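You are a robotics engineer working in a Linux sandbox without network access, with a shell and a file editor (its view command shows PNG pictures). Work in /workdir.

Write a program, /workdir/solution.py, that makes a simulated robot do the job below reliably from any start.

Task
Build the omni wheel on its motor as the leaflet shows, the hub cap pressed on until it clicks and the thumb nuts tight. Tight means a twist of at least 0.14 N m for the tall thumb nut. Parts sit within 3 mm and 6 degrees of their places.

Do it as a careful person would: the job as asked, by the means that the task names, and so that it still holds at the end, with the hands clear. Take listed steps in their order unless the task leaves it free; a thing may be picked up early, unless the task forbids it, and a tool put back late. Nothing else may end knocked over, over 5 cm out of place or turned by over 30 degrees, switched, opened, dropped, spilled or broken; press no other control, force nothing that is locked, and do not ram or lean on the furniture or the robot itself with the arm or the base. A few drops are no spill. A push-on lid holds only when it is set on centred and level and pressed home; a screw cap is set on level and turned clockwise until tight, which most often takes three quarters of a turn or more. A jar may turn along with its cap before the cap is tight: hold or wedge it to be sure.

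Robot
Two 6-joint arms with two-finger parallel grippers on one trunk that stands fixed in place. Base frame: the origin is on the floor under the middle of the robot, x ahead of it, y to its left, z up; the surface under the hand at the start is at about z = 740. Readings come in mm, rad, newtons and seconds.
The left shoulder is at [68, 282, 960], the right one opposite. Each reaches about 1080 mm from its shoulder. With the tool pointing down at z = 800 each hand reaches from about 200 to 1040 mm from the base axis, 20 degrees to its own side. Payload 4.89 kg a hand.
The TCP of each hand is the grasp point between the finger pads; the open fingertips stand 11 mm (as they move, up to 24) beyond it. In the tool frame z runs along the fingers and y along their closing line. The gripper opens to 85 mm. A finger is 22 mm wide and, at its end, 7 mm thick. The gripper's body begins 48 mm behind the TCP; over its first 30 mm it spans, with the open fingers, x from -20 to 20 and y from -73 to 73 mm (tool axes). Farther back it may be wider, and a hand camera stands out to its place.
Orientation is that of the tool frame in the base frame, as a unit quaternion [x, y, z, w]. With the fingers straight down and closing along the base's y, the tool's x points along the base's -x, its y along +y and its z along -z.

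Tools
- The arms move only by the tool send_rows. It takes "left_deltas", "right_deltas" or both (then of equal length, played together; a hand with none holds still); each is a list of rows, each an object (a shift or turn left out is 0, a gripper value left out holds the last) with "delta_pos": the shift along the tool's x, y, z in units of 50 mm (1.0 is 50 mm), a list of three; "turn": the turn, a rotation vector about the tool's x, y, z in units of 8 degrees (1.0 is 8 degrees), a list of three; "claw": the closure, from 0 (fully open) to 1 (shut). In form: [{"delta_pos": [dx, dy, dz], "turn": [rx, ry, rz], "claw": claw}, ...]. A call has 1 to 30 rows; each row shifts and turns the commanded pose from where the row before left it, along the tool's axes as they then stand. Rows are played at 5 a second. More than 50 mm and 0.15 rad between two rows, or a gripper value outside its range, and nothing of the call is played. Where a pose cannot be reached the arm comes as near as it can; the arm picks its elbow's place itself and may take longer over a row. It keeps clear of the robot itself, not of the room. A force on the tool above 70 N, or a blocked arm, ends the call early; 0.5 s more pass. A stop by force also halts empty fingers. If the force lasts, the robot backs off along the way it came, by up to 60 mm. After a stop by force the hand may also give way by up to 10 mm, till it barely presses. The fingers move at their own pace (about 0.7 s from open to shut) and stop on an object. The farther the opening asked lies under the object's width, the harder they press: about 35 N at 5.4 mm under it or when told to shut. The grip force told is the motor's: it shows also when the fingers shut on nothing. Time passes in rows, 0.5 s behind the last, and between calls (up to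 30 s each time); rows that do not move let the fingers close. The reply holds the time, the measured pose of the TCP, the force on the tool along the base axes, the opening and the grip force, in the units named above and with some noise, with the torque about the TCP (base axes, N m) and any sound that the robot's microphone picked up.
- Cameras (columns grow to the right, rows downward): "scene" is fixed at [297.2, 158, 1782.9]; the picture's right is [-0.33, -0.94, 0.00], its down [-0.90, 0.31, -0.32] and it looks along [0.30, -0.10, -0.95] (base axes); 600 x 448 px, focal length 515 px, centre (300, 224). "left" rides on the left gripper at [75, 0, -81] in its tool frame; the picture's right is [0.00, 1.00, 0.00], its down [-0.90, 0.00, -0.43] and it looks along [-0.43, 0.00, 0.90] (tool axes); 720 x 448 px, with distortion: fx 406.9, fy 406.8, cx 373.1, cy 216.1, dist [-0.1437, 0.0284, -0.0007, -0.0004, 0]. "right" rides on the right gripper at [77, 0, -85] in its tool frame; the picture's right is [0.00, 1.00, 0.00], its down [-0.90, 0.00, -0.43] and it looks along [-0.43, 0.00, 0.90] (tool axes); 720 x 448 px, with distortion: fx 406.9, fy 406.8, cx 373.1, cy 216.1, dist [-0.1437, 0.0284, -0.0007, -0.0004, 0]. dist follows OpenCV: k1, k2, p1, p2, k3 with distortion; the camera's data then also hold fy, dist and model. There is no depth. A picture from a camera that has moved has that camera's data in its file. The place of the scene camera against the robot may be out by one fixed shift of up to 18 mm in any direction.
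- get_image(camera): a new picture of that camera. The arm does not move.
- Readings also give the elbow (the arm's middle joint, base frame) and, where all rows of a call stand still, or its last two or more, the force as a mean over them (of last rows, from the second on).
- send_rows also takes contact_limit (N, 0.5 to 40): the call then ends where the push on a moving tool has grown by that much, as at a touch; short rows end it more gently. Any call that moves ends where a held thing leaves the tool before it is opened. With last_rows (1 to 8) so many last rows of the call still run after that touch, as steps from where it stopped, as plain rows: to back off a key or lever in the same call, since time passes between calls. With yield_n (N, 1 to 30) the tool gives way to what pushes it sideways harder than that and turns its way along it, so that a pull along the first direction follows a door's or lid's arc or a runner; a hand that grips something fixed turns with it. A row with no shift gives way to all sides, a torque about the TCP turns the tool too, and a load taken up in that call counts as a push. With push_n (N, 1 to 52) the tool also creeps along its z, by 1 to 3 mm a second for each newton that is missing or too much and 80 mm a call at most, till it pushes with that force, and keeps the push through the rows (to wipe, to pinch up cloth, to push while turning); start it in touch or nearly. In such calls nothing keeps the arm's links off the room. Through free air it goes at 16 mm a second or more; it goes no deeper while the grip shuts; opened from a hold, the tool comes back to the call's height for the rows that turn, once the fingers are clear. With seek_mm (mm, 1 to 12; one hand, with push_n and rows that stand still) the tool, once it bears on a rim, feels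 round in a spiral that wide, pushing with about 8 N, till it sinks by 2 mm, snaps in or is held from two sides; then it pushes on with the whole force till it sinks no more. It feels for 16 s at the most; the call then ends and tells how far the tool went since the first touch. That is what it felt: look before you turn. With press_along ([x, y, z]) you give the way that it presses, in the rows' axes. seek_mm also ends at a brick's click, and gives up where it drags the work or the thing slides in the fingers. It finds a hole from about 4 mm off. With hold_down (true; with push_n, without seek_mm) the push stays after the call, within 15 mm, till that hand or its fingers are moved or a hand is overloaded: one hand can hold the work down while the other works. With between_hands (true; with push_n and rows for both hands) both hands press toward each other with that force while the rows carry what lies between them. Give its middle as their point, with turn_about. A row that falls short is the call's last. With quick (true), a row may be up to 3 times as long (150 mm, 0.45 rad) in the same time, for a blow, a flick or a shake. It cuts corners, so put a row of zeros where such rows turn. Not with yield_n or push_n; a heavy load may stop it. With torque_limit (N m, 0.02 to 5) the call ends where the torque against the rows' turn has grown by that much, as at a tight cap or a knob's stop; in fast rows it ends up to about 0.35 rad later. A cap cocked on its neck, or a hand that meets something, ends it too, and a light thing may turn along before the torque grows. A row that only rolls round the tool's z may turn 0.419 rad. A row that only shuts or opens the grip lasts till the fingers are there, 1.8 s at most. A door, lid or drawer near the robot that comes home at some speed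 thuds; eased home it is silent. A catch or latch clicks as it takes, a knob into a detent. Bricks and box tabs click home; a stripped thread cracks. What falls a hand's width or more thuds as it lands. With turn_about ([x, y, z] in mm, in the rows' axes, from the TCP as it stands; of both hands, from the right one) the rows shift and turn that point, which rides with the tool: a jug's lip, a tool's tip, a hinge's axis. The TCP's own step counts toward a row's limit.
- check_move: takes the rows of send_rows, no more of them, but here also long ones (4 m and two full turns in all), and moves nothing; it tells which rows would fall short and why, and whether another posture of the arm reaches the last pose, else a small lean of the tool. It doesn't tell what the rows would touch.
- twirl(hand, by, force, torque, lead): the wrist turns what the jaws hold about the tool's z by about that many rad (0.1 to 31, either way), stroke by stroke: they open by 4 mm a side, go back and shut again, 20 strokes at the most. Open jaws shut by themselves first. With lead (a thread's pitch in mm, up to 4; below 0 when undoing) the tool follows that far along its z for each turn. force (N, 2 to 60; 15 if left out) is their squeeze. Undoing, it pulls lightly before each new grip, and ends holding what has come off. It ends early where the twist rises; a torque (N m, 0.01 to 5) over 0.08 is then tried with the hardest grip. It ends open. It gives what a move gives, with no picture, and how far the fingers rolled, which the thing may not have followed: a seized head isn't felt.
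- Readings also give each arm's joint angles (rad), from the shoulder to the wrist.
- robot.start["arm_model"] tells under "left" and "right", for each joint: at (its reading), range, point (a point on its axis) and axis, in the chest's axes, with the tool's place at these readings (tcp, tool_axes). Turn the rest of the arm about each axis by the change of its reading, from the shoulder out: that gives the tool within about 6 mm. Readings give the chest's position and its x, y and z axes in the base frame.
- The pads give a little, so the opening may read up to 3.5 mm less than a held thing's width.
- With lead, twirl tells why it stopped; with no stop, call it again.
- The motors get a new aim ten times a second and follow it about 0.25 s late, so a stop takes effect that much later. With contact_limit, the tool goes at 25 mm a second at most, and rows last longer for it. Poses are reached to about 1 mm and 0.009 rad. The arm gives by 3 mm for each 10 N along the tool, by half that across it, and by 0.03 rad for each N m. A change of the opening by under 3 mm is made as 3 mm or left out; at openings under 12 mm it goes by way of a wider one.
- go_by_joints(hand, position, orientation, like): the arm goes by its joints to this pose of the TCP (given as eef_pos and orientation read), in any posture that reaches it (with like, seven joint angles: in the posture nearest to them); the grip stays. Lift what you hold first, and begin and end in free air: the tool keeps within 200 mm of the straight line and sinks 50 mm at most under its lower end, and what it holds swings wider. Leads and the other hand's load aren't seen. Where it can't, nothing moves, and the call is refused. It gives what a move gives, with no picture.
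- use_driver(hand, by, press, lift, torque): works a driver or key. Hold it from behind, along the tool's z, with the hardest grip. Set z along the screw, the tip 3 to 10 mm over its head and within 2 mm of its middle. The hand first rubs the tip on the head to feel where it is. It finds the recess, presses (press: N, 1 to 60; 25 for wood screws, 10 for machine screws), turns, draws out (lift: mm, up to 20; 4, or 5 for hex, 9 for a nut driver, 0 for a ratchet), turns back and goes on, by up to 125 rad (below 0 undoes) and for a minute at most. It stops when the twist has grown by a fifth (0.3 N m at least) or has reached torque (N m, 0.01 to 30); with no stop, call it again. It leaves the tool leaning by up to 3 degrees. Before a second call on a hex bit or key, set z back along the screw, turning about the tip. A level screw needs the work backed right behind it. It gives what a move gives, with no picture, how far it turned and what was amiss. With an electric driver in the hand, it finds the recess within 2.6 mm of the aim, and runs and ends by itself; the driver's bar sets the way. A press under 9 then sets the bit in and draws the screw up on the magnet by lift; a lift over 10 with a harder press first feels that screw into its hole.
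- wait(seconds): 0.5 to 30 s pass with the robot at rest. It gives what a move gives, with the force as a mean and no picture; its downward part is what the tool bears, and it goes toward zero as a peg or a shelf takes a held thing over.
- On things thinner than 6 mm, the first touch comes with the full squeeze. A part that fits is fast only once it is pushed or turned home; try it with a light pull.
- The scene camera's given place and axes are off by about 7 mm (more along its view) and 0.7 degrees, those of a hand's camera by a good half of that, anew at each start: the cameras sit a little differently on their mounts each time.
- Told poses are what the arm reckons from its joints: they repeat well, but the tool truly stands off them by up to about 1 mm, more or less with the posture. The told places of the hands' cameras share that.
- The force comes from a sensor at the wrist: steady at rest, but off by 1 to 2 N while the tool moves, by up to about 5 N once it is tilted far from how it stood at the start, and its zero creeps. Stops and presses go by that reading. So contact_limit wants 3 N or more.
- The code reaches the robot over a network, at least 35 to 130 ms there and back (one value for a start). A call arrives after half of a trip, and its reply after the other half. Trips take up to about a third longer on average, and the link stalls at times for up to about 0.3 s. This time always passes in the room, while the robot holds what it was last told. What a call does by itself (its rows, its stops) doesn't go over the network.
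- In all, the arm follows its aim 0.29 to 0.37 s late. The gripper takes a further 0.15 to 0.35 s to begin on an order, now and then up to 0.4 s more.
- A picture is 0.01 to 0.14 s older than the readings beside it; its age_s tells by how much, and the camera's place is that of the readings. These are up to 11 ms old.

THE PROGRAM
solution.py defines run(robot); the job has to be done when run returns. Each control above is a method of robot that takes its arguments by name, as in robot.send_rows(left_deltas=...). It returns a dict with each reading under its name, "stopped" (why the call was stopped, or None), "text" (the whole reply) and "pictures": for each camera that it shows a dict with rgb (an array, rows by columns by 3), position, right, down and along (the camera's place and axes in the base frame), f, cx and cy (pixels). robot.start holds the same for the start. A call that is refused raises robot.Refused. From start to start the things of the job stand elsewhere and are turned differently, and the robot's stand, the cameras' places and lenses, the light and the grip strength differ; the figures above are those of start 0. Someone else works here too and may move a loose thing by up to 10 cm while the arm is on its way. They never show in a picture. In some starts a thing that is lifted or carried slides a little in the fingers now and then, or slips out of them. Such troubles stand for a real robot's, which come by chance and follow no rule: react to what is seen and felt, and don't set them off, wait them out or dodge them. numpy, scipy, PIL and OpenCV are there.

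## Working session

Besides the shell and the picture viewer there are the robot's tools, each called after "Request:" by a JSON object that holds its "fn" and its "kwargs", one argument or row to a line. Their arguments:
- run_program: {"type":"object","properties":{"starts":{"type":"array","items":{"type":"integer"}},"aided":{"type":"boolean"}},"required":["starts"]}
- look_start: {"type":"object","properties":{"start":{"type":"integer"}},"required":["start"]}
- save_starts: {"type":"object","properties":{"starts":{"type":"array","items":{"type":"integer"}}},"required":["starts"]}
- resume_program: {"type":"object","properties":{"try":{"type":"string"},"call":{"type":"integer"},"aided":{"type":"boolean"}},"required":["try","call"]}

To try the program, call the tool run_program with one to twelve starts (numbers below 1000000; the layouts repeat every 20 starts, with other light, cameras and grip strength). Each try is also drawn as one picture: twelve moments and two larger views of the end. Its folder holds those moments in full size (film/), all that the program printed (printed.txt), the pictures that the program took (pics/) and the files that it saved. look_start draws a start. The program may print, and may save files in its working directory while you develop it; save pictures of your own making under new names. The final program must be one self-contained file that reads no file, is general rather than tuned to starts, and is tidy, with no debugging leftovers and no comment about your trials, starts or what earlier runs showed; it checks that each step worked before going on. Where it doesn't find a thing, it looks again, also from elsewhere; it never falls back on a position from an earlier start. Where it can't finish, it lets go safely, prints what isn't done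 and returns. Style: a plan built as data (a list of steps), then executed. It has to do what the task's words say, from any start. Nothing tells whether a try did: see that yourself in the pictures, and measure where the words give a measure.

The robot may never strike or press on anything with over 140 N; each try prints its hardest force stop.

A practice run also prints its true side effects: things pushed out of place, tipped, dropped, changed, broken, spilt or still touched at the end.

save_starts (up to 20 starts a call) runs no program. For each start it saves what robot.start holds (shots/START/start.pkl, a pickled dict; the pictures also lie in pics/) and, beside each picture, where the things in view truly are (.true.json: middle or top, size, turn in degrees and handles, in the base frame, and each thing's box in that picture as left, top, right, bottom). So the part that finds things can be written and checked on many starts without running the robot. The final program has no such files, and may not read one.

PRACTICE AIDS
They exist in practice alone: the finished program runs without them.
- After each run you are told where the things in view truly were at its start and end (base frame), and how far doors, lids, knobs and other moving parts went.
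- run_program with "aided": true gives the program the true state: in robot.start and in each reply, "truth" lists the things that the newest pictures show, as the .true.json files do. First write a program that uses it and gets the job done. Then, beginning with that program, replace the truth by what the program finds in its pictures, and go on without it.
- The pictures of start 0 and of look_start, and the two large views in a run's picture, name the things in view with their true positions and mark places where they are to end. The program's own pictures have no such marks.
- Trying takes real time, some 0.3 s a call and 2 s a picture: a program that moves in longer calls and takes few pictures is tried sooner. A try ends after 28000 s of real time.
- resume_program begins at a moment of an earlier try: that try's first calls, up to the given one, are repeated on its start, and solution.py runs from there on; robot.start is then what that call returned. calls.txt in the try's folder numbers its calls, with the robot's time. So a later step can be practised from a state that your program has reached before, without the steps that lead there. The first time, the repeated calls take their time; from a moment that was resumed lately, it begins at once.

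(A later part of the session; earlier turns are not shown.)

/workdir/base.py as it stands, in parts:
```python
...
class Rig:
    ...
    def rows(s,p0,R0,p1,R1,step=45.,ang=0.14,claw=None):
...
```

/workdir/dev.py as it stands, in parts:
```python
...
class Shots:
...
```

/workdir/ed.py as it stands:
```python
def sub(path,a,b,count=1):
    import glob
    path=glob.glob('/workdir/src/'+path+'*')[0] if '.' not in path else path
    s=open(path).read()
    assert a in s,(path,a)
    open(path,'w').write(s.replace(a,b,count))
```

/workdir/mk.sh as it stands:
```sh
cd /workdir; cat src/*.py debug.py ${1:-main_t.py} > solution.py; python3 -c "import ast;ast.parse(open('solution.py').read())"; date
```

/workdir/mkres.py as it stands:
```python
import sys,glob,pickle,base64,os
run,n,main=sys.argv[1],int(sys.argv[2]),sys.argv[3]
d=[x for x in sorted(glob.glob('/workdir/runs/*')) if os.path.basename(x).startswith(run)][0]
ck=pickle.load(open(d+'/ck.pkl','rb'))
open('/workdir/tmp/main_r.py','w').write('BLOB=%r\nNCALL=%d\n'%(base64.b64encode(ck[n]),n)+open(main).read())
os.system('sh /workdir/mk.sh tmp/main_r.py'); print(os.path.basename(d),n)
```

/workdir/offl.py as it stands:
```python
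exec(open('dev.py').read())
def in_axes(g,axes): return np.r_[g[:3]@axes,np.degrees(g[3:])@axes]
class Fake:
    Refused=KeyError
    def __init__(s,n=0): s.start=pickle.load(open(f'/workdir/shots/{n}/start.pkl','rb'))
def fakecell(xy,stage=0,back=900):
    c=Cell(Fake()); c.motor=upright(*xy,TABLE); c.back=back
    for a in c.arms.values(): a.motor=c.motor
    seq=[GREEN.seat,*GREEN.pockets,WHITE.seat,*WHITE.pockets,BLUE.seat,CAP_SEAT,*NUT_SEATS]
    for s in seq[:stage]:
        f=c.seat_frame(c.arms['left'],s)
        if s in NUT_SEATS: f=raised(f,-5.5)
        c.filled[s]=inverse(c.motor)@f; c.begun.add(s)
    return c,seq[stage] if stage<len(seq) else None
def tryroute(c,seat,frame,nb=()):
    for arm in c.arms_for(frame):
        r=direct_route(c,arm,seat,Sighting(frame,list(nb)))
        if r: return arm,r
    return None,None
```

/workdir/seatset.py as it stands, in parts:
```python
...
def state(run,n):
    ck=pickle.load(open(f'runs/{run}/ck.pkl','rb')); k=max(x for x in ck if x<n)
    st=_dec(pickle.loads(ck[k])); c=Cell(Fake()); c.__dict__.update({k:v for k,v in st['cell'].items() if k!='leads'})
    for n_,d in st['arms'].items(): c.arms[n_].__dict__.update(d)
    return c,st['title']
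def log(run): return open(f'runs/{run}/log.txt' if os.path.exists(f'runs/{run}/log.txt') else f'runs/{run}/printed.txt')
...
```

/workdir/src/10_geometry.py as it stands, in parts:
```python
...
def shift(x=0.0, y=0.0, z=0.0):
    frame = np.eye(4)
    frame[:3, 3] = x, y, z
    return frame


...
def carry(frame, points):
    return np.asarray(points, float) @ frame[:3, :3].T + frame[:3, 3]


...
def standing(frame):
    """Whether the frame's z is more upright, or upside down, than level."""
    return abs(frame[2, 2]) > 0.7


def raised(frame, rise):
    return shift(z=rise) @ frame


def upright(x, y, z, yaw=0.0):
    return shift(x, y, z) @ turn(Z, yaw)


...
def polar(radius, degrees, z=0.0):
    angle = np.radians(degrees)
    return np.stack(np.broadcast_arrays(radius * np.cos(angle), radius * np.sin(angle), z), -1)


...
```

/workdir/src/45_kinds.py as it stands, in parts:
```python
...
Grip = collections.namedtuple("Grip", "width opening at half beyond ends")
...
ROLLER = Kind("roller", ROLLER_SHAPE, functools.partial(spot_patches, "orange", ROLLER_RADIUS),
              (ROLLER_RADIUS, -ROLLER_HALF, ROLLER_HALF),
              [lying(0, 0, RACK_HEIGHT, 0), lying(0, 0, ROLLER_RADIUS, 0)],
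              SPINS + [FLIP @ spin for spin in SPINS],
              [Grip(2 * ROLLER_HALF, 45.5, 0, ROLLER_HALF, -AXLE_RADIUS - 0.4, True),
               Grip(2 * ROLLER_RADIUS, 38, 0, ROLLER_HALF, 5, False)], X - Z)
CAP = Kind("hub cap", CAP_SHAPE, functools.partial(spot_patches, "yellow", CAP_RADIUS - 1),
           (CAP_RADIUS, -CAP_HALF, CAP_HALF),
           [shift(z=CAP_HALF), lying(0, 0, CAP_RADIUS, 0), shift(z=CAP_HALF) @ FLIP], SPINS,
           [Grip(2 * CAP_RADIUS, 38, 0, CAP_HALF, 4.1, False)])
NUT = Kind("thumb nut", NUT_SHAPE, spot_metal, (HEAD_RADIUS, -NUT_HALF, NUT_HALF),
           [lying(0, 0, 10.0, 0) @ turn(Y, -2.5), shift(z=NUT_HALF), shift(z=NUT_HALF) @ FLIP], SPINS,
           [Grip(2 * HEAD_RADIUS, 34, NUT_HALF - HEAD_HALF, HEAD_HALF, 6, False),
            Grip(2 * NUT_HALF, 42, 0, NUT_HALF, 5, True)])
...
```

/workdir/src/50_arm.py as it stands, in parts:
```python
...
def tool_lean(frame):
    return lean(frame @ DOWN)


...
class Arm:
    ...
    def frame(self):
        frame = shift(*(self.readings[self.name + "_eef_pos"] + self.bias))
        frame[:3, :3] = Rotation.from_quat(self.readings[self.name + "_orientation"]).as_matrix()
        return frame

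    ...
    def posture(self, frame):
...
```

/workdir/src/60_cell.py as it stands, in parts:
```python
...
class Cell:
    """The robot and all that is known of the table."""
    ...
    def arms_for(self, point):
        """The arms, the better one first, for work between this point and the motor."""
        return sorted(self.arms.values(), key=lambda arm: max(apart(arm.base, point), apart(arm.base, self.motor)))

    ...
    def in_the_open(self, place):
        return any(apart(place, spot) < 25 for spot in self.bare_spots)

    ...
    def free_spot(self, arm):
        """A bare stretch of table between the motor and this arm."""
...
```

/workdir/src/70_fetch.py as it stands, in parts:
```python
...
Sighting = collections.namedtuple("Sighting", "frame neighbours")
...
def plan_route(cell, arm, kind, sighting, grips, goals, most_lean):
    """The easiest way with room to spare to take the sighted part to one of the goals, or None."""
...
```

```bash
cd /workdir && grep -n "TROUBLE" runs/017_start72/log.txt | cut -c1-150; n=$(grep -n "TROUBLE lay upper roller 6" runs/017_start72/log.txt | head -1 | cut -d: -f1); sed -n "$((n-6)),$((n+52))p" runs/017_start72/log.txt | cut -c1-220 | grep -v "sweep.*\[\]$"
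```

```text
13:[c36 p12 t93] !! TROUBLE lay the green disc the green disc slipped
165:[c315 p59 t607] !! TROUBLE lay upper roller 6 the roller slipped
171:[c327 p60 t632] !! TROUBLE lay upper roller 6 the roller slipped
214:[c408 p104 t850] !! TROUBLE lay upper roller 6 no roller to be had
252:[c477 p143 t1050] !! TROUBLE lay upper roller 6 no roller to be had
292:[c550 p184 t1261] !! TROUBLE lay upper roller 6 no roller to be had
[c306 p58 t588] == next: lay upper roller 6
[c308 p59 t592] examine roller [573. 419. 740.] False [(([568.8, 413.1, 757.8]), 0.9)]
[c308 p59 t592] route 3.19 grasp [568.84 413.08 783.84 179.94   0.   -79.5 ] place [ 636.85   85.17  853.32 -179.97    0.1   120.21] lean 0.06 0.1
[c312 p59 t602] at grasp [ 0.34 -0.03 -0.16] [0.4 0.6 0.9] back [ 0.  0. 32.]
[c313 p59 t604] gripped 38.1 36.9 [0.7 0.7 0.7]
[c315 p59 t607]    >> send_rows stopped in row 8 (left hand): the held thing left the tool; the commanded pose is now the measured one
[c315 p59 t607] !! TROUBLE lay upper roller 6 the roller slipped
[c320 p60 t615] examine roller [585.64 329.87 740.  ] True [(([578.8, 332.8, 757.8]), 0.95)]
[c320 p60 t615] route 3.16 grasp [578.8  332.84 783.85 179.91   0.   -90.06] place [ 636.85   85.17  853.32 -179.97    0.1   120.21] lean 0.09 0.1
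[c324 p60 t626] at grasp [ 0.2  -0.17  0.25] [0.4 0.2 0.8] back [ 0.  0. 32.]
[c325 p60 t628] gripped 38.1 36.8 [0.1 0.  0.7]
[c327 p60 t632]    >> send_rows stopped in row 9 (left hand): the held thing left the tool; the commanded pose is now the measured one
[c327 p60 t632] !! TROUBLE lay upper roller 6 the roller slipped
[c332 p61 t640] examine roller [598.01 251.88 740.  ] True [(([585.2, 226. , 753. ]), 0.91)]
[c334 p62 t648] relay to [392. 232. 740.] [3, 2, 2, 1, 2, 3, 3, 2, 2, 1, 2, 3, 3, 2, 2, 1, 2, 3, 3, 2, 2, 1, 2, 3]
[c335 p63 t648] relay to [350.   2. 740.] [3, 4, 4, 3, 2, 3, 3, 4, 4, 3, 2, 3, 3, 4, 4, 3, 2, 3, 3, 4, 4, 3, 2, 3]
[c338 p65 t658] examine roller [588. 229. 740.] False [(([585.3, 226.2, 753. ]), 0.96)]
[c340 p66 t663] relay to [392. 233. 740.] [3, 2, 2, 1, 2, 3, 3, 2, 2, 1, 2, 3, 3, 2, 2, 1, 2, 3, 3, 2, 2, 1, 2, 3]
[c341 p67 t663] relay to [350.   2. 740.] [3, 4, 4, 3, 2, 3, 3, 4, 4, 3, 2, 3, 3, 4, 4, 3, 2, 3, 3, 4, 4, 3, 2, 3]
[c354 p73 t700] sweep [475.52 138.66 739.95] [(([586., 227.]), 0.95)]
[c356 p74 t703] examine roller [585.59 226.83 752.95] False [(([584.4, 226.4, 754.3]), 0.93)]
[c358 p75 t707] two views [ 585.66  226.23  751.78 -172.1    88.81 -117.41] 54.69 [0.8  0.93] [0.86 0.86]
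[c360 p76 t711] relay to [392. 232. 740.] [3, 2, 2, 1, 2, 3, 3, 2, 2, 1, 2, 3, 3, 2, 2, 1, 2, 3, 3, 2, 2, 1, 2, 3]
[c361 p77 t711] relay to [350.   2. 740.] [3, 4, 4, 3, 2, 3, 3, 4, 4, 3, 2, 3, 3, 4, 4, 3, 2, 3, 3, 4, 4, 3, 2, 3]
[c363 p78 t721] sweep [605.11 269.07 739.93] [(([585., 225.]), 0.95)]
[c365 p79 t726] examine roller [584.95 224.91 752.95] False [(([585.1, 226.1, 753. ]), 0.89)]
[c367 p80 t730] relay to [392. 233. 740.] [3, 2, 2, 1, 2, 3, 3, 2, 2, 1, 2, 3, 3, 2, 2, 1, 2, 3, 3, 2, 2, 1, 2, 3]
[c368 p81 t730] relay to [351.   3. 740.] [3, 4, 4, 3, 2, 3, 3, 4, 4, 3, 2, 3, 3, 4, 4, 3, 2, 3, 3, 4, 4, 3, 2, 3]
[c372 p83 t750] sweep [430. 240. 740.] [(([586., 226.]), 0.99)]
[c374 p84 t754] examine roller [586.16 226.28 752.95] False [(([584.3, 226.4, 754.3]), 0.9)]
[c376 p85 t757] two views [ 585.41  226.26  751.96   13.55   89.15 -111.48] -125.03 [0.86 0.91] [0.88 0.89]
[c378 p86 t761] relay to [393. 231. 740.] [3, 2, 2, 1, 2, 3, 3, 2, 2, 1, 2, 3, 3, 2, 2, 1, 2, 3, 3, 2, 2, 1, 2, 3]
[c379 p87 t761] relay to [350.   2. 740.] [3, 4, 4, 3, 2, 3, 3, 4, 4, 3, 2, 3, 3, 4, 4, 3, 2, 3, 3, 4, 4, 3, 2, 3]
[c381 p88 t772] sweep [720. 240. 740.] [(([585., 226.]), 0.92)]
[c383 p89 t775] examine roller [585.28 225.95 752.95] False [(([585. , 226.1, 753. ]), 0.9)]
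[c385 p90 t780] relay to [392. 232. 740.] [3, 2, 2, 1, 2, 3, 3, 2, 2, 1, 2, 3, 3, 2, 2, 1, 2, 3, 3, 2, 2, 1, 2, 3]
[c386 p91 t780] relay to [351.   4. 740.] [3, 4, 4, 3, 2, 3, 3, 4, 4, 3, 2, 3, 3, 4, 4, 3, 2, 3, 3, 4, 4, 3, 2, 3]
[c390 p93 t792] sweep [720. 510. 740.] [(([586., 225.]), 0.94)]
[c392 p94 t796] examine roller [586.02 224.86 752.95] False [(([584.7, 226.3, 753. ]), 0.93)]
[c394 p95 t800] relay to [392. 233. 740.] [3, 2, 2, 1, 2, 3, 3, 2, 2, 1, 2, 3, 3, 2, 2, 1, 2, 3, 3, 2, 2, 1, 2, 3]
[c395 p96 t800] relay to [353.  11. 740.] [3, 4, 4, 3, 3, 3, 3, 4, 4, 3, 3, 3, 3, 4, 4, 3, 3, 3, 3, 4, 4, 3, 3, 3]
[c398 p98 t810] examine roller [588. 229. 740.] True [(([585.4, 226.1, 753. ]), 0.97)]
[c400 p99 t819] relay to [393. 233. 740.] [3, 2, 2, 1, 2, 3, 3, 2, 2, 1, 2, 3, 3, 2, 2, 1, 2, 3, 3, 2, 2, 1, 2, 3]
[c401 p100 t819] relay to [350.   2. 740.] [3, 4, 4, 3, 2, 3, 3, 4, 4, 3, 2, 3, 3, 4, 4, 3, 2, 3, 3, 4, 4, 3, 2, 3]
[c403 p101 t829] examine roller [605.52 139.07 785.44] True [(([584.8, 226.1, 752.6]), 0.93)]
[c405 p102 t839] examine roller [584.85 226.14 752.64] True [(([584.6, 226.3, 753.9]), 0.99)]
[c407 p103 t850] relay to [392. 233. 740.] [3, 2, 2, 1, 2, 3, 3, 2, 2, 1, 2, 3, 3, 2, 2, 1, 2, 3, 3, 2, 2, 1, 2, 3]
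[c408 p104 t850] relay to [351.   6. 740.] [3, 4, 4, 3, 2, 3, 3, 4, 4, 3, 2, 3, 3, 4, 4, 3, 2, 3, 3, 4, 4, 3, 2, 3]
[c408 p104 t850] !! TROUBLE lay upper roller 6 no roller to be had
[c411 p106 t860] examine roller [588. 229. 740.] False [(([585.2, 226.6, 753. ]), 0.98)]
[c413 p107 t865] relay to [392. 234. 740.] [3, 2, 2, 1, 2, 3, 3, 2, 2, 1, 2, 3, 3, 2, 2, 1, 2, 3, 3, 2, 2, 1, 2, 3]
[c414 p108 t865] relay to [351.   3. 740.] [3, 4, 4, 3, 2, 3, 3, 4, 4, 3, 2, 3, 3, 4, 4, 3, 2, 3, 3, 4, 4, 3, 2, 3]
```

View /workdir/runs/017_start71/film.png

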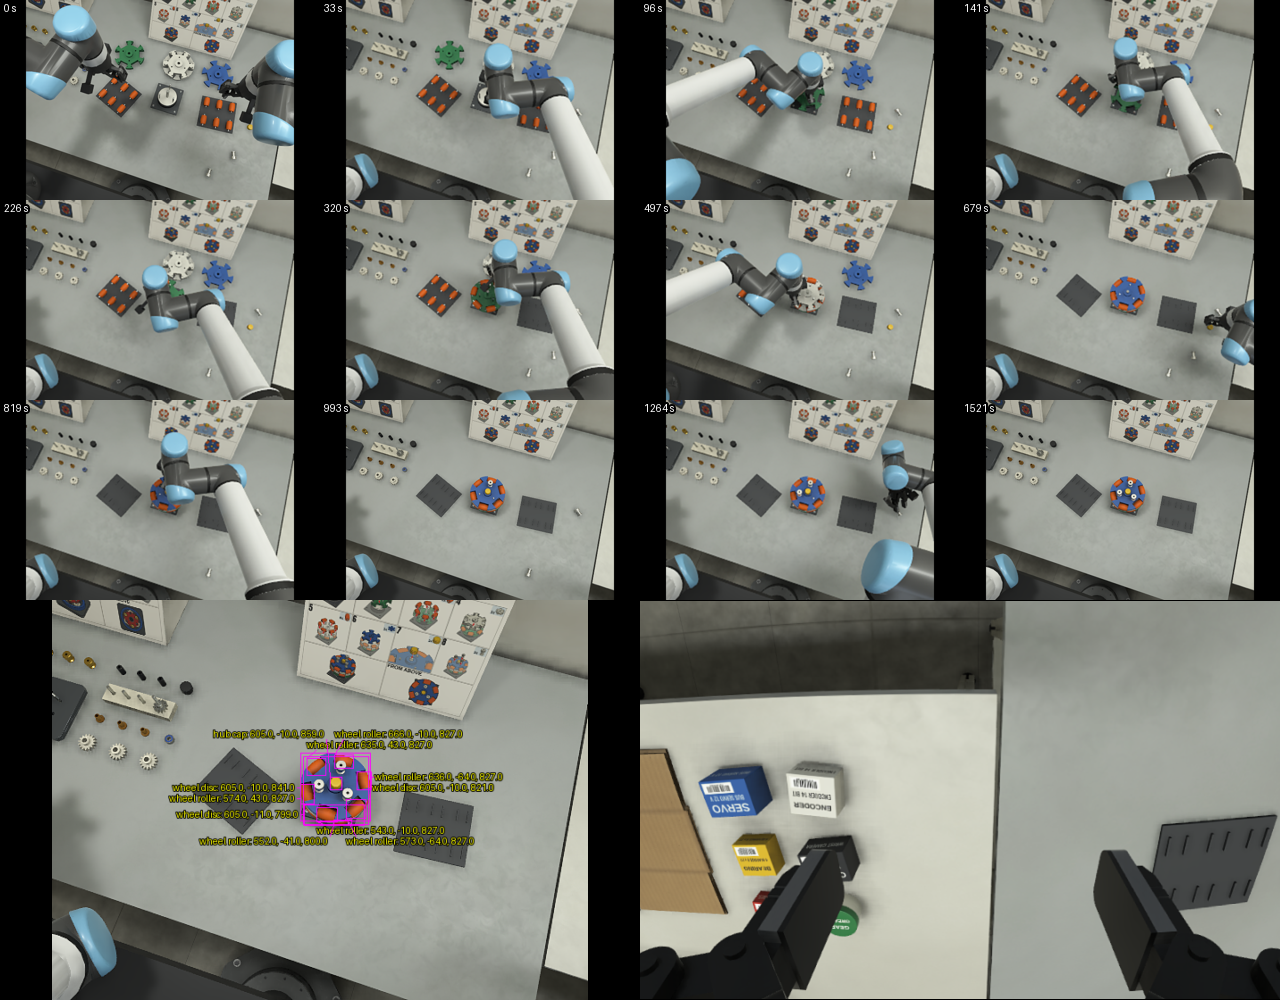

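```bash
cd /workdir && for s in 61 68; do echo == $s; grep -n -B9 -A9 "TROUBLE" runs/017_start$s/log.txt | cut -c1-250 | grep -v "sweep.*\[\]$"; done
```

```text
== 61
217-[c412 p72 t980] route 8.04 grasp [ 502.29   37.68  768.1  -177.39  -14.99   88.46] place [ 364.42  248.72  769.02 -177.5     0.    150.  ] lean 15.21 2.5
218-[c416 p72 t993] at grasp [-0.27  0.62  0.5 ] [-0.1 -0.6  0.7] back [ 0.  0. 32.]
219-[c417 p72 t995] gripped 31.9 24.1 [ 0.1 -0.7  1.1]
220-[c420 p72 t1005]    >> send_rows stopped in row 15 (left hand): touch
221-[c425 p73 t1012] examine thumb nut [363.34 248.4  750.4 ] True [(([364. , 247.3, 750. ]), 0.82), (([515.4, 274.5, 763. ]), 0.68)]
222-[c427 p74 t1018] two views [ 363.48  247.54  749.85   -0.03   87.01 -120.36] -120.34 [0.69 0.85] [0.77 0.42]
223-[c427 p74 t1018] route 30.76 grasp [ 353.56  230.59  766.9  -180.     42.01 -120.34] place [537.76 185.85 884.07 179.99 -45.   -89.89] lean 42.01 45.0
224-[c429 p74 t1024]    >> send_rows left hand out of reach, approached as far as the arm can: row 16 (row 16: the arm would meet the robot's body; short by 1.0 mm and 0.052 rad)
225-[c430 p74 t1025]    >> send_rows left hand out of reach, approached as far as the arm can: row 1 (row 1: the arm would meet the robot's body; short by 1.0 mm and 0.105 rad)
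226:[c430 p74 t1025] !! TROUBLE set thumb nut 2 on the left arm fell short
227-[c434 p75 t1031] examine thumb nut [363.48 247.54 749.85] True [(([364. , 247.4, 750. ]), 0.83)]
228-[c436 p76 t1038] two views [ 363.85  247.47  750.      0.48   87.   -119.95] -120.43 [0.8  0.82] [0.81 0.44]
229-[c436 p76 t1038] route 32.37 grasp [353.91 230.53 767.05 180.   -42.    59.57] place [ 522.33  173.96  884.07 -180.     44.99  165.11] lean 42.0 44.99
230-[c441 p76 t1048] at grasp [-0.05  0.27  0.15] [-1.3 -1.9  0.7] back [ 0.  0. 32.]
231-[c442 p76 t1049] gripped 20.9 24.8 [-1.1 -2.3  0.7]
232-[c446 p77 t1059] in hand 0.88 [-0.66 -0.42  0.39  0.04  0.48 -0.05] width 20.9
233-[c446 p77 t1059] wheel [ 0.61  0.01  0.13 -0.03  0.04  0.18] 0.97
234-[c453 p77 t1068] settled [0.42 0.06 0.39]
235-[c454 p77 t1070] down [-0.4   0.26  0.83] [-1.5 -1.   2.2] -0.09
--
249-[c478 p81 t1272] sweep [ 720. -300.  740.] [(([841.,  24.]), 0.62), (([839.,  10.]), 0.57)]
250-[c481 p82 t1283] examine thumb nut [840.9   23.93 756.1 ] False []
251-[c483 p83 t1289] examine thumb nut [838.57   9.89 750.  ] False [(([980.3,  88.3, 750. ]), 0.56)]
252-[c486 p84 t1302] sweep [430. -30. 740.] [(([363.,  51.]), 0.65)]
253-[c489 p85 t1314] examine thumb nut [363.34  51.31 750.  ] False [(([367.4,  52.7, 750. ]), 0.75)]
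254-[c491 p86 t1319] two views [367.35  52.59 750.02  -0.    87.7   97.97] 97.97 [0.75 0.82] [0.78 0.46]
255-[c491 p86 t1319] route 32.66 grasp [365.08  68.85 768.18 180.    27.7   97.97] place [ 537.93   91.75  880.69 -179.99  -60.     90.09] lean 27.7 60.0
256-[c495 p86 t1329] at grasp [-0.28  0.29  0.08] [0.4 2.3 1. ] back [ 0.  0. 32.]
257-[c496 p86 t1330] gripped 0.0 18.8 [0.4 2.3 0.8]
258:[c498 p86 t1334] !! TROUBLE set thumb nut 3 on the fingers did not get hold of the thumb nut
259-[c502 p87 t1340] examine thumb nut [367.35  52.59 750.02] True [(([449.9,  43.6, 748.5]), 0.78)]
260-[c504 p88 t1344] examine thumb nut [449.89  43.63 748.55] True [(([449.3,  44. , 748.9]), 0.8)]
261-[c506 p89 t1354] two views [448.97  44.34 749.92   4.06  87.59 132.32] 128.26 [0.81 0.78] [0.79 0.5 ]
262-[c506 p89 t1354] route 46.26 grasp [436.7   59.9  766.76 180.   -42.6  -51.74] place [ 521.9   109.19  884.07  180.     44.99 -179.9 ] lean 42.6 44.99
263-[c511 p89 t1370] at grasp [ 0.04  0.34 -0.14] [-0.2  1.4  0.5] back [ 0.  0. 32.]
264-[c512 p89 t1371] gripped 20.9 25.0 [-0.1  1.3  0.1]
265-[c516 p90 t1381] in hand 0.86 [-0.95 -0.43  0.55 -0.15  0.22  0.18] width 20.9
266-[c516 p90 t1381] wheel [ 0.61  0.3   0.03 -0.02  0.05  0.12] 0.95
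267-[c517 p90 t1383] settled [ 0.23 -0.1  -0.44]
== 68
229-[c415 p79 t810] two views [ 390.94 -146.1   739.4   177.33   83.13  -36.69] 146.01 [0.41 0.5 ] [0.46 0.36]
230-[c417 p80 t814] sweep [ 720. -300.  740.] [(([617.,  22.]), 0.62), (([ 726., -345.]), 0.61), (([847.,  99.]), 0.6)]
231-[c420 p81 t826] examine thumb nut [617.35  21.6  750.  ] False []
232-[c423 p82 t836] examine thumb nut [ 726.4  -344.64  750.  ] False [(([ 726.4, -347.7,  750.4]), 0.85)]
233-[c425 p83 t839] two views [ 726.44 -347.41  750.21    3.11   87.14   12.61] 9.5 [0.79 0.84] [0.81 0.41]
234-[c427 p84 t843] relay to [ 351. -238.  740.] [35, 34, 34, 32, 32, None, None, None, None, None, 34, 35, 1, None]
235-[c427 p84 t843] route 3.17 grasp [ 725.53 -347.56  768.7   177.14    0.     99.5 ] place [ 351.4 -238.7  768.5  177.5    0.  -150. ] lean 2.86 2.5
236-[c432 p84 t856] at grasp [-0.16  0.1  -0.4 ] [ 1.1 -0.2  0.4] back [ 0.  0. 32.]
237-[c433 p84 t858] gripped 0.0 18.0 [ 0.9 -0.1  0.2]
238:[c435 p84 t861] !! TROUBLE set thumb nut 1 on the fingers did not get hold of the thumb nut
239-[c439 p85 t868] examine thumb nut [ 726.44 -347.41  750.21] True [(([ 707.7, -282.3,  747.6]), 0.74), (([ 632.1, -428.9,  729.5]), 0.59)]
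240-[c441 p86 t873] examine thumb nut [ 707.67 -282.27  747.56] True [(([ 705.5, -282.4,  750.2]), 0.73)]
241-[c443 p87 t878] two views [ 705.63 -282.43  750.03    3.77   87.11  -12.09] -15.86 [0.72 0.86] [0.79 0.4 ]
242-[c445 p88 t882] relay to [ 351. -238.  740.] [35, 34, 34, 32, 32, None, None, None, None, None, 34, 35, 1, None]
243-[c445 p88 t882] route 3.9 grasp [ 714.84 -285.05  768.82  180.      2.89  164.14] place [ 346.15 -229.61  768.72  180.      2.5   -60.  ] lean 2.89 2.5
244-[c450 p88 t896] at grasp [ 0.45  0.22 -0.08] [ 0.8 -0.3  0.3] back [ 0.  0. 32.]
245-[c451 p88 t897] gripped 20.9 25.0 [ 0.9 -0.3  0.1]
246-[c454 p88 t908]    >> send_rows stopped in row 14 (right hand): touch
247-[c459 p89 t917] examine thumb nut [ 350.79 -237.63  749.94] True [(([ 346.9, -240.7,  751. ]), 0.68), (([ 387.1, -146.5,  748.9]), 0.58)]
```

```bash
cd /workdir && cat > tmp/e9.py <<'E'
exec(open('seatset.py').read())
c=Cell(Fake()); rows=[]
def fr(v):
    v=np.array(v.split(),float); T=shift(*v[:3]); T[:3,:3]=Rotation.from_euler('xyz',v[3:],degrees=True).as_matrix(); return T
for d in sorted(glob.glob('runs/01[4-7]_*')):
    run=os.path.basename(d); L=list(log(run)); ck=None
    S=Shots(run); mounts=[]
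    for i,l in enumerate(L):
        m=re.match(r'\[c(\d+) p(\d+) t\d+\] route \S+ grasp \[([^\]]*)\] place \[([^\]]*)\]',l)
        if not m: continue
        d_=S.S[int(m[2])]
        if d_[1] is None:
            continue
        cc,_=state(run,int(m[1])); arm=min(cc.arms.values(),key=lambda a:np.abs(a.mount-d_[3]).sum())
        bad=any("robot's body" in x for x in L[i+1:i+3])
        J=arm.posture(fr(m[3])).wrist_joints
        rows.append((np.hypot(*J[:,:2].T).min(),bad,run,arm.name,J.round().tolist()))
rows.sort(key=lambda r:r[0])
for r in rows[:8]: print(r)
print([r for r in rows if r[1]])
E
python3 tmp/e9.py | sed 's/np.float64//g'; grep -h "robot's body\|other arm" runs/01[4-7]*/log.txt runs/01[45]*/printed.txt | cut -c1-200 | head
```

```text
((162.42005343753087), False, '016_start47', 'left', [[206.0, -102.0, 946.0], [161.0, -23.0, 905.0], [276.0, 43.0, 905.0]])
((202.1992531316608), False, '017_start68', 'right', [[231.0, -48.0, 944.0], [163.0, -119.0, 925.0], [260.0, -211.0, 925.0]])
((232.52091682288338), False, '017_start68', 'right', [[259.0, -80.0, 946.0], [183.0, -143.0, 961.0], [269.0, -245.0, 961.0]])
((244.95339629882122), True, '017_start61', 'left', [[272.0, 91.0, 947.0], [193.0, 151.0, 958.0], [273.0, 257.0, 958.0]])
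((245.0796220022498), False, '017_start61', 'left', [[272.0, 91.0, 947.0], [193.0, 151.0, 958.0], [274.0, 257.0, 958.0]])
((247.42645683544941), False, '016_start41', 'left', [[313.0, -75.0, 1021.0], [247.0, 0.0, 1021.0], [348.0, 87.0, 1021.0]])
((247.89861138253545), False, '016_start41', 'left', [[313.0, -78.0, 1021.0], [248.0, -3.0, 1022.0], [349.0, 84.0, 1022.0]])
((258.6501281861931), False, '017_start61', 'left', [[281.0, -181.0, 945.0], [235.0, -108.0, 894.0], [347.0, -38.0, 894.0]])
[((244.95339629882122), True, '017_start61', 'left', [[272.0, 91.0, 947.0], [193.0, 151.0, 958.0], [273.0, 257.0, 958.0]])]
[c904 p232 t2122]    >> send_rows left hand out of reach, approached as far as the arm can: row 9 (row 9: the arm would meet the robot's body; short by 36.0 mm and 0.035 rad)
[c905 p232 t2123]    >> send_rows left hand out of reach, approached as far as the arm can: row 3 (row 3: the arm would meet the robot's body; short by 16.0 mm and 0.122 rad)
[c429 p74 t1024]    >> send_rows left hand out of reach, approached as far as the arm can: row 16 (row 16: the arm would meet the robot's body; short by 1.0 mm and 0.052 rad)
[c430 p74 t1025]    >> send_rows left hand out of reach, approached as far as the arm can: row 1 (row 1: the arm would meet the robot's body; short by 1.0 mm and 0.105 rad)
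[c452 p79 t994]    >> send_rows left hand out of reach, approached as far as the arm can: row 11 (row 11: the arm would meet the other arm; short by 5.0 mm and 0.105 rad)
[c466 p83 t1035]    >> send_rows left hand out of reach, approached as far as the arm can: row 24 (row 24: the arm would meet the other arm; short by 2.0 mm and 0.087 rad)
[c481 p87 t1074]    >> send_rows left hand out of reach, approached as far as the arm can: row 11 (row 11: the arm would meet the other arm; short by 5.0 mm and 0.105 rad)
[c495 p91 t1114]    >> send_rows left hand out of reach, approached as far as the arm can: row 24 (row 24: the arm would meet the other arm; short by 2.0 mm and 0.087 rad)
[c510 p95 t1153]    >> send_rows left hand out of reach, approached as far as the arm can: row 11 (row 11: the arm would meet the other arm; short by 5.0 mm and 0.105 rad)
```

```bash
cd /workdir && cat > tmp/ch6.py <<'E'
from ed import sub
sub('45','''SPINS = [''','''PINCH = Grip(25, 60, 0, 10, 5, False)  # takes any small part, however it is turned
SPINS = [''')
sub('70','''# ---------------------------------------------------------------- taking and putting down
''','''def pinch_route(cell, arm, seat, sighting):
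    """The route that takes a small part anyhow out of a tight place, to a bare spot."""
    if not seat.kind.round or cell.in_the_open(sighting.frame):
        return None
    goals = [raised(upright(*cell.free_spot(arm)), seat.kind.size[0]) @ spin for spin in SPINS[:1]]
    goals = [goals[0] @ spin for spin in SPINS]
    return plan_route(cell, arm, seat.kind, sighting._replace(frame=upright(*sighting.frame[:3, 3])), [PINCH], goals, 55)


# ---------------------------------------------------------------- taking and putting down
''')
sub('70','''    goals = [raised(upright(*cell.free_spot(arm)), seat.kind.size[0]) @ spin for spin in SPINS[:1]]
    goals = [goals[0] @ spin for spin in SPINS]
    return plan_route(cell, arm, seat.kind, sighting._replace(frame=upright(*sighting.frame[:3, 3])), [PINCH], goals, 55)
''','''    middle, goal = upright(*sighting.frame[:3, 3]), raised(upright(*cell.free_spot(arm)), seat.kind.size[0])
    return plan_route(cell, arm, seat.kind, sighting._replace(frame=middle), [PINCH], [goal @ s for s in SPINS], 55)
''')
sub('70','''    if grip.width - 3.5 < arm.width < grip.width + 1.5:
''','''    if grip is PINCH and 10 < arm.width < grip.opening - 3:
        grip = grip._replace(width=arm.width)
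    if grip.width - 3.5 < arm.width < grip.width + 1.5:
''')
sub('70','(direct_route, relay_route), cell','(direct_route, relay_route, pinch_route), cell')
E
PYTHONPATH=. python3 tmp/ch6.py; cat > tmp/e7.py <<'E'
exec(open('seatset.py').read())
import io
for stage,kind,r0 in ((12,ROLLER,77),(16,NUT,74),(12,ROLLER,89),(15,CAP,75)):
  for xy in ((605,140),(705,40),(555,-10)):
    c,seat=fakecell(xy,stage); 
    def fs(arm): c.bare_spots.append(np.array([xy[0]-200.,xy[1]+(-130 if arm.side<0 else 130),740])); return c.bare_spots[-1]
    c.free_spot=fs; out=[]
    for a in (0,80,135,180,255,315):
        r1=r0/max(abs(np.cos(np.radians(a))),abs(np.sin(np.radians(a))))
        f=carry(c.motor,polar(r1,a)); f=upright(*f,a+48)@[r for r in kind.rests if not standing(r)][-1]
        with contextlib.redirect_stdout(io.StringIO()):
          for planner,arm in itertools.product((direct_route,pinch_route),c.arms_for(f)):
            r=planner(c,arm,seat,Sighting(f,[]))
            if r: break
        out.append(r and (planner.__name__[0]+arm.name[0],round(r.effort),round(tool_lean(r.grasp))))
    print(kind.name,r0,xy,out)
E
python3 tmp/e7.py
```

```text
roller 77 (605, 140) [('pl', 31, 30), ('pl', 35, 35), ('dl', 16, 15), ('pl', 25, 30), ('pl', 45, 45), ('dl', 17, 15)]
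roller 77 (705, 40) [None, ('pl', 35, 35), ('dl', 16, 15), ('pl', 23, 30), ('pr', 46, 45), ('dr', 15, 15)]
roller 77 (555, -10) [('pr', 31, 30), ('pl', 35, 35), ('dr', 16, 15), ('pr', 25, 30), ('pr', 46, 45), ('dr', 15, 15)]
thumb nut 74 (605, 140) [None, ('pl', 46, 45), ('pl', 1, 0), None, ('pl', 45, 45), ('pl', 6, 0)]
thumb nut 74 (705, 40) [None, ('pl', 46, 45), ('pl', 1, 0), None, ('pr', 46, 45), ('pr', 3, 0)]
thumb nut 74 (555, -10) [None, ('pl', 46, 45), ('pr', 2, 0), None, ('pr', 46, 45), ('pr', 3, 0)]
roller 89 (605, 140) [('dl', 34, 45), ('pl', 13, 25), ('dl', 6, 15), ('dl', 35, 45), ('pl', 17, 15), ('dl', 7, 15)]
roller 89 (705, 40) [('pl', 20, 15), ('pl', 11, 25), ('dl', 6, 15), ('dr', 31, 45), ('pl', 16, 15), ('dr', 5, 15)]
roller 89 (555, -10) [('dr', 33, 45), ('pl', 11, 25), ('dr', 6, 15), ('dr', 31, 45), ('pr', 15, 15), ('dr', 5, 15)]
hub cap 75 (605, 140) [('pl', 47, 45), ('pl', 46, 45), ('pl', 1, 0), ('pr', 46, 45), ('pl', 45, 45), ('pl', 6, 0)]
hub cap 75 (705, 40) [None, ('pl', 46, 45), ('pl', 1, 0), ('pl', 49, 45), ('pr', 46, 45), ('pr', 3, 0)]
hub cap 75 (555, -10) [('pr', 47, 45), ('pl', 46, 45), ('pr', 2, 0), ('pr', 47, 45), ('pr', 46, 45), ('pr', 3, 0)]
```

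```bash
cd /workdir && PYTHONPATH=. python3 -c "
from ed import sub
sub('45','PINCH = Grip(25, 60, 0, 10, 5, False)','PINCH = Grip(25, 60, 0, 7, 4, False)')" && python3 tmp/e7.py | grep -v "89"; grep -n "== next: lay upper roller 6" runs/017_start72/log.txt; cat runs/017_start72/calls.txt | sed -n 325,330p | cut -c1-150
```

```text
roller 77 (605, 140) [('pl', 31, 30), ('pl', 35, 35), ('dl', 16, 15), ('pl', 25, 30), ('pl', 27, 30), ('dl', 17, 15)]
roller 77 (705, 40) [None, ('pl', 35, 35), ('dl', 16, 15), ('pl', 23, 30), ('pl', 26, 30), ('dr', 15, 15)]
roller 77 (555, -10) [('pr', 31, 30), ('pl', 35, 35), ('dr', 16, 15), ('pr', 25, 30), ('pr', 26, 30), ('dr', 15, 15)]
thumb nut 74 (605, 140) [('pl', 36, 35), ('pl', 46, 45), ('pl', 1, 0), ('pr', 35, 35), ('pl', 45, 45), ('pl', 6, 0)]
thumb nut 74 (705, 40) [None, ('pl', 46, 45), ('pl', 1, 0), ('pl', 38, 35), ('pr', 46, 45), ('pr', 3, 0)]
thumb nut 74 (555, -10) [('pr', 35, 35), ('pl', 46, 45), ('pr', 2, 0), ('pr', 36, 35), ('pr', 46, 45), ('pr', 3, 0)]
hub cap 75 (605, 140) [('pl', 31, 30), ('pl', 46, 45), ('pl', 1, 0), ('pl', 25, 30), ('pl', 45, 45), ('pl', 6, 0)]
hub cap 75 (705, 40) [None, ('pl', 46, 45), ('pl', 1, 0), ('pl', 23, 30), ('pr', 46, 45), ('pr', 3, 0)]
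hub cap 75 (555, -10) [('pr', 31, 30), ('pl', 46, 45), ('pr', 2, 0), ('pr', 25, 30), ('pr', 46, 45), ('pr', 3, 0)]
159:[c306 p58 t588] == next: lay upper roller 6
325 627.8 s send_rows
326 629.5 s send_rows
327 631.9 s send_rows
328 632.9 s send_rows
329 634.2 s send_rows
330 637.6 s send_rows
```

```bash
cd /workdir && cat > main_r1.py <<'E'
DTRIES=3
def custom(cell,steps):
    for a in cell.arms.values(): a.aim=a.frame; a.parked=False
    return steps[:globals().get('NSTEPS',1)]
E
python3 mkres.py 017_start72 306 main_r1.py
```

```text
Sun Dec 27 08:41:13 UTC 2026
017_start72 306
```

Request:
{"fn": "resume_program", "kwargs": {
  "try": "017_start72",
  "call": 327
}}

```text
start 72: the program ran to its end; ended at 804 s after 91 calls; force stops 0; side effects: none; picture: runs/018_start72/film.png
truly, at the start (base frame, mm): wheel disc middle [763.0, 364.0, 753.0], turned -76.0 degrees; wheel disc middle [776.0, 160.0, 758.0], turned -96.0 degrees; wheel disc middle [762.0, -37.0, 750.0], turned -99.0 degrees; wheel roller middle [485.0, 399.0, 758.0], turned 100.0 degrees; wheel roller middle [495.0, 343.0, 758.0], turned 100.0 degrees; wheel roller middle [505.0, 287.0, 758.0], turned 100.0 degrees; wheel roller middle [568.0, 414.0, 758.0], turned 100.0 degrees; wheel roller middle [578.0, 358.0, 758.0], turned 100.0 degrees; wheel roller middle [587.0, 301.0, 758.0], turned 100.0 degrees; wheel roller middle [490.0, 31.0, 758.0], turned 73.0 degrees; wheel roller middle [474.0, -24.0, 758.0], turned 73.0 degrees; wheel roller middle [457.0, -79.0, 758.0], turned 73.0 degrees; wheel roller middle [571.0, 6.0, 758.0], turned 73.0 degrees; wheel roller middle [554.0, -48.0, 758.0], turned 73.0 degrees; wheel roller middle [538.0, -103.0,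 758.0], turned 73.0 degrees; hub cap middle [475.0, -195.0, 747.0], turned 173.0 degrees
truly, at the end (base frame, mm): wheel disc middle [605.0, 139.0, 799.0], turned -90.0 degrees; wheel disc middle [605.0, 139.0, 821.0], turned -90.0 degrees; wheel disc middle [762.0, -37.0, 750.0], turned -99.0 degrees; wheel roller middle [574.0, 85.0, 827.0], turned 60.0 degrees; wheel roller middle [573.0, 193.0, 827.0], turned 120.0 degrees; wheel roller middle [667.0, 139.0, 827.0], turned -180.0 degrees; wheel roller middle [635.0, 86.0, 827.0], turned 120.0 degrees; wheel roller middle [543.0, 139.0, 827.0], turned -180.0 degrees; wheel roller middle [636.0, 194.0, 827.0], turned -120.0 degrees; wheel roller middle [659.0, 109.0, 800.0], turned 150.0 degrees; wheel roller middle [606.0, 78.0, 800.0], turned 90.0 degrees; wheel roller middle [551.0, 171.0, 800.0], turned 150.0 degrees; wheel roller middle [659.0, 170.0, 800.0], turned -150.0 degrees; wheel roller middle [551.0, 109.0, 800.0], turned -150.0 degrees; wheel roller middle [605.0, 201.0, 800.0], turned 90.0 degrees; hub cap middle [475.0, -195.0, 747.0], turned 173.0 degrees
lay upper roller 6: the roller slipped
[c397 p16 t804] ALL DONE
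real time 1061 cpu 23
```

```bash
cd /workdir && cut -c1-230 runs/018_start72/log.txt
```

```text
[c306 p-1 t0] == next: lay upper roller 6
[c310 p0 t639] examine roller [573. 419. 740.] False []
[c314 p2 t646] examine roller [588. 229. 740.] False [(([585.4, 226.1, 753. ]), 0.99)]
[c316 p3 t651] relay to [393. 233. 740.] [3, 2, 2, 1, 2, 3, 3, 2, 2, 1, 2, 3, 3, 2, 2, 1, 2, 3, 3, 2, 2, 1, 2, 3]
[c317 p4 t651] relay to [351.   3. 740.] [3, 4, 4, 3, 2, 3, 3, 4, 4, 3, 2, 3, 3, 4, 4, 3, 2, 3, 3, 4, 4, 3, 2, 3]
[c318 p5 t651] route 22.35 grasp [584.16 232.97 773.83 180.    25.   100.  ] place [ 387.69  228.54  773.83 -180.     25.   -140.  ] lean 25.0 25.0
[c323 p5 t669] at grasp [-0.64  0.26  0.43] [ 0.1 -1.3  1.7] back [ 0.  0. 32.]
[c324 p5 t671] gripped 40.8 36.3 [-0.5 -1.2  1.7]
[c325 p5 t673]    >> send_rows stopped in row 5 (left hand): the held thing left the tool; the commanded pose is now the measured one
[c325 p5 t673] !! TROUBLE lay upper roller 6 the roller slipped
[c330 p6 t682] examine roller [585.34 227.08 740.  ] True [(([565.7, 218.9, 750.8]), 0.94)]
[c332 p7 t691] two views [ 565.35  219.93  751.97 -167.8    87.9   -77.54] 90.26 [0.9  0.91] [0.91 0.9 ]
[c334 p8 t695] relay to [392. 233. 740.] [3, 2, 2, 1, 2, 3, 3, 2, 2, 1, 2, 3, 3, 2, 2, 1, 2, 3, 3, 2, 2, 1, 2, 3]
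[c335 p9 t695] relay to [350.   2. 740.] [3, 4, 4, 3, 2, 3, 3, 4, 4, 3, 2, 3, 3, 4, 4, 3, 2, 3, 3, 4, 4, 3, 2, 3]
[c336 p10 t695] route 16.53 grasp [564.68 223.74 772.4  180.    15.   100.  ] place [ 388.5   231.37  773.38 -180.     15.   -155.  ] lean 15.0 15.0
[c341 p10 t712] at grasp [ 0.49 -0.18 -0.5 ] [ 0.1 -0.2  1.3] back [-2.25 12.74 48.3 ]
[c342 p10 t714] gripped 27.5 36.3 [ 0.2 -0.6  1.5]
[c345 p10 t725]    >> send_rows stopped in row 15 (left hand): touch
[c350 p11 t733] examine roller [392.3  233.14 752.25] True [(([391.4, 234.7, 753.6]), 0.91)]
[c350 p11 t733] route 2.64 grasp [391.01 234.55 779.66 179.04   0.   106.96] place [ 636.85   85.17  853.32 -179.97    0.1   120.21] lean 0.96 0.1
[c358 p11 t746] at grasp [ 0.61 -0.36 -0.54] [0.3 1.  0.8] back [ 0.  0. 32.]
[c359 p11 t748] gripped 38.1 36.9 [0.6 1.2 0.7]
[c362 p12 t753] in hand 0.95 [ 0.49 -0.19  2.31  0.14 -9.21 -0.24] width 38.1
[c362 p12 t753] wheel [-0.48  0.55 -0.11  0.02  0.01  0.11] 0.66
[c363 p12 t755] settled [-0.03 -0.03  0.14]
[c364 p12 t758]    >> send_rows stopped in row 15 (left hand): touch
[c364 p12 t758] down [-0.12  0.06  4.06] [-0.2  0.9  1.1] -0.23
[c366 p13 t760] in hand 0.95 [-0.79 -0.11  0.77  0.11  8.96 -0.11] width 38.1
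[c366 p13 t760] wheel [-0.34  0.26 -0.15  0.01  0.01  0.08] 0.92
[c369 p13 t764] settled [-0.04  0.07 -0.44]
[c370 p13 t767]    >> send_rows stopped in row 15 (left hand): touch
[c370 p13 t767] down [-0.11 -0.1   3.94] [-0.2  1.4  0.3] -0.1
[c372 p14 t769] in hand 0.96 [-0.46  0.23  0.76  0.01 -9.05 -0.05] width 38.1
[c372 p14 t769] wheel [-0.26  0.5  -0.16  0.01  0.01  0.05] 0.92
[c380 p14 t778] settled [ 0.13  0.14 -0.06]
[c381 p14 t782]    >> send_rows stopped in row 14 (left hand): touch
[c381 p14 t782] down [-0.24  0.78  4.26] [-0.3  1.5  1.2] -0.02
[c383 p15 t784] in hand 0.95 [-0.74 -0.16  0.37  0.   -9.    0.01] width 38.1
[c383 p15 t784] wheel [-0.35  0.05 -0.16  0.01  0.01  0.07] 0.92
[c391 p15 t793] settled [-0.72 -0.3  -0.37]
[c392 p15 t797]    >> send_rows stopped in row 18 (left hand): touch
[c392 p15 t797] down [ 0.01 -0.38  0.57] [0.9 0.6 0.4] -0.02
[c397 p16 t804] seated roller True [-0.8   0.05 -0.52] 0.45 0.86
[c397 p16 t804] ALL DONE
```

```bash
cd /workdir && sh mk.sh main_drop.py
```

```text
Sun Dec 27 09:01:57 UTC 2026
```

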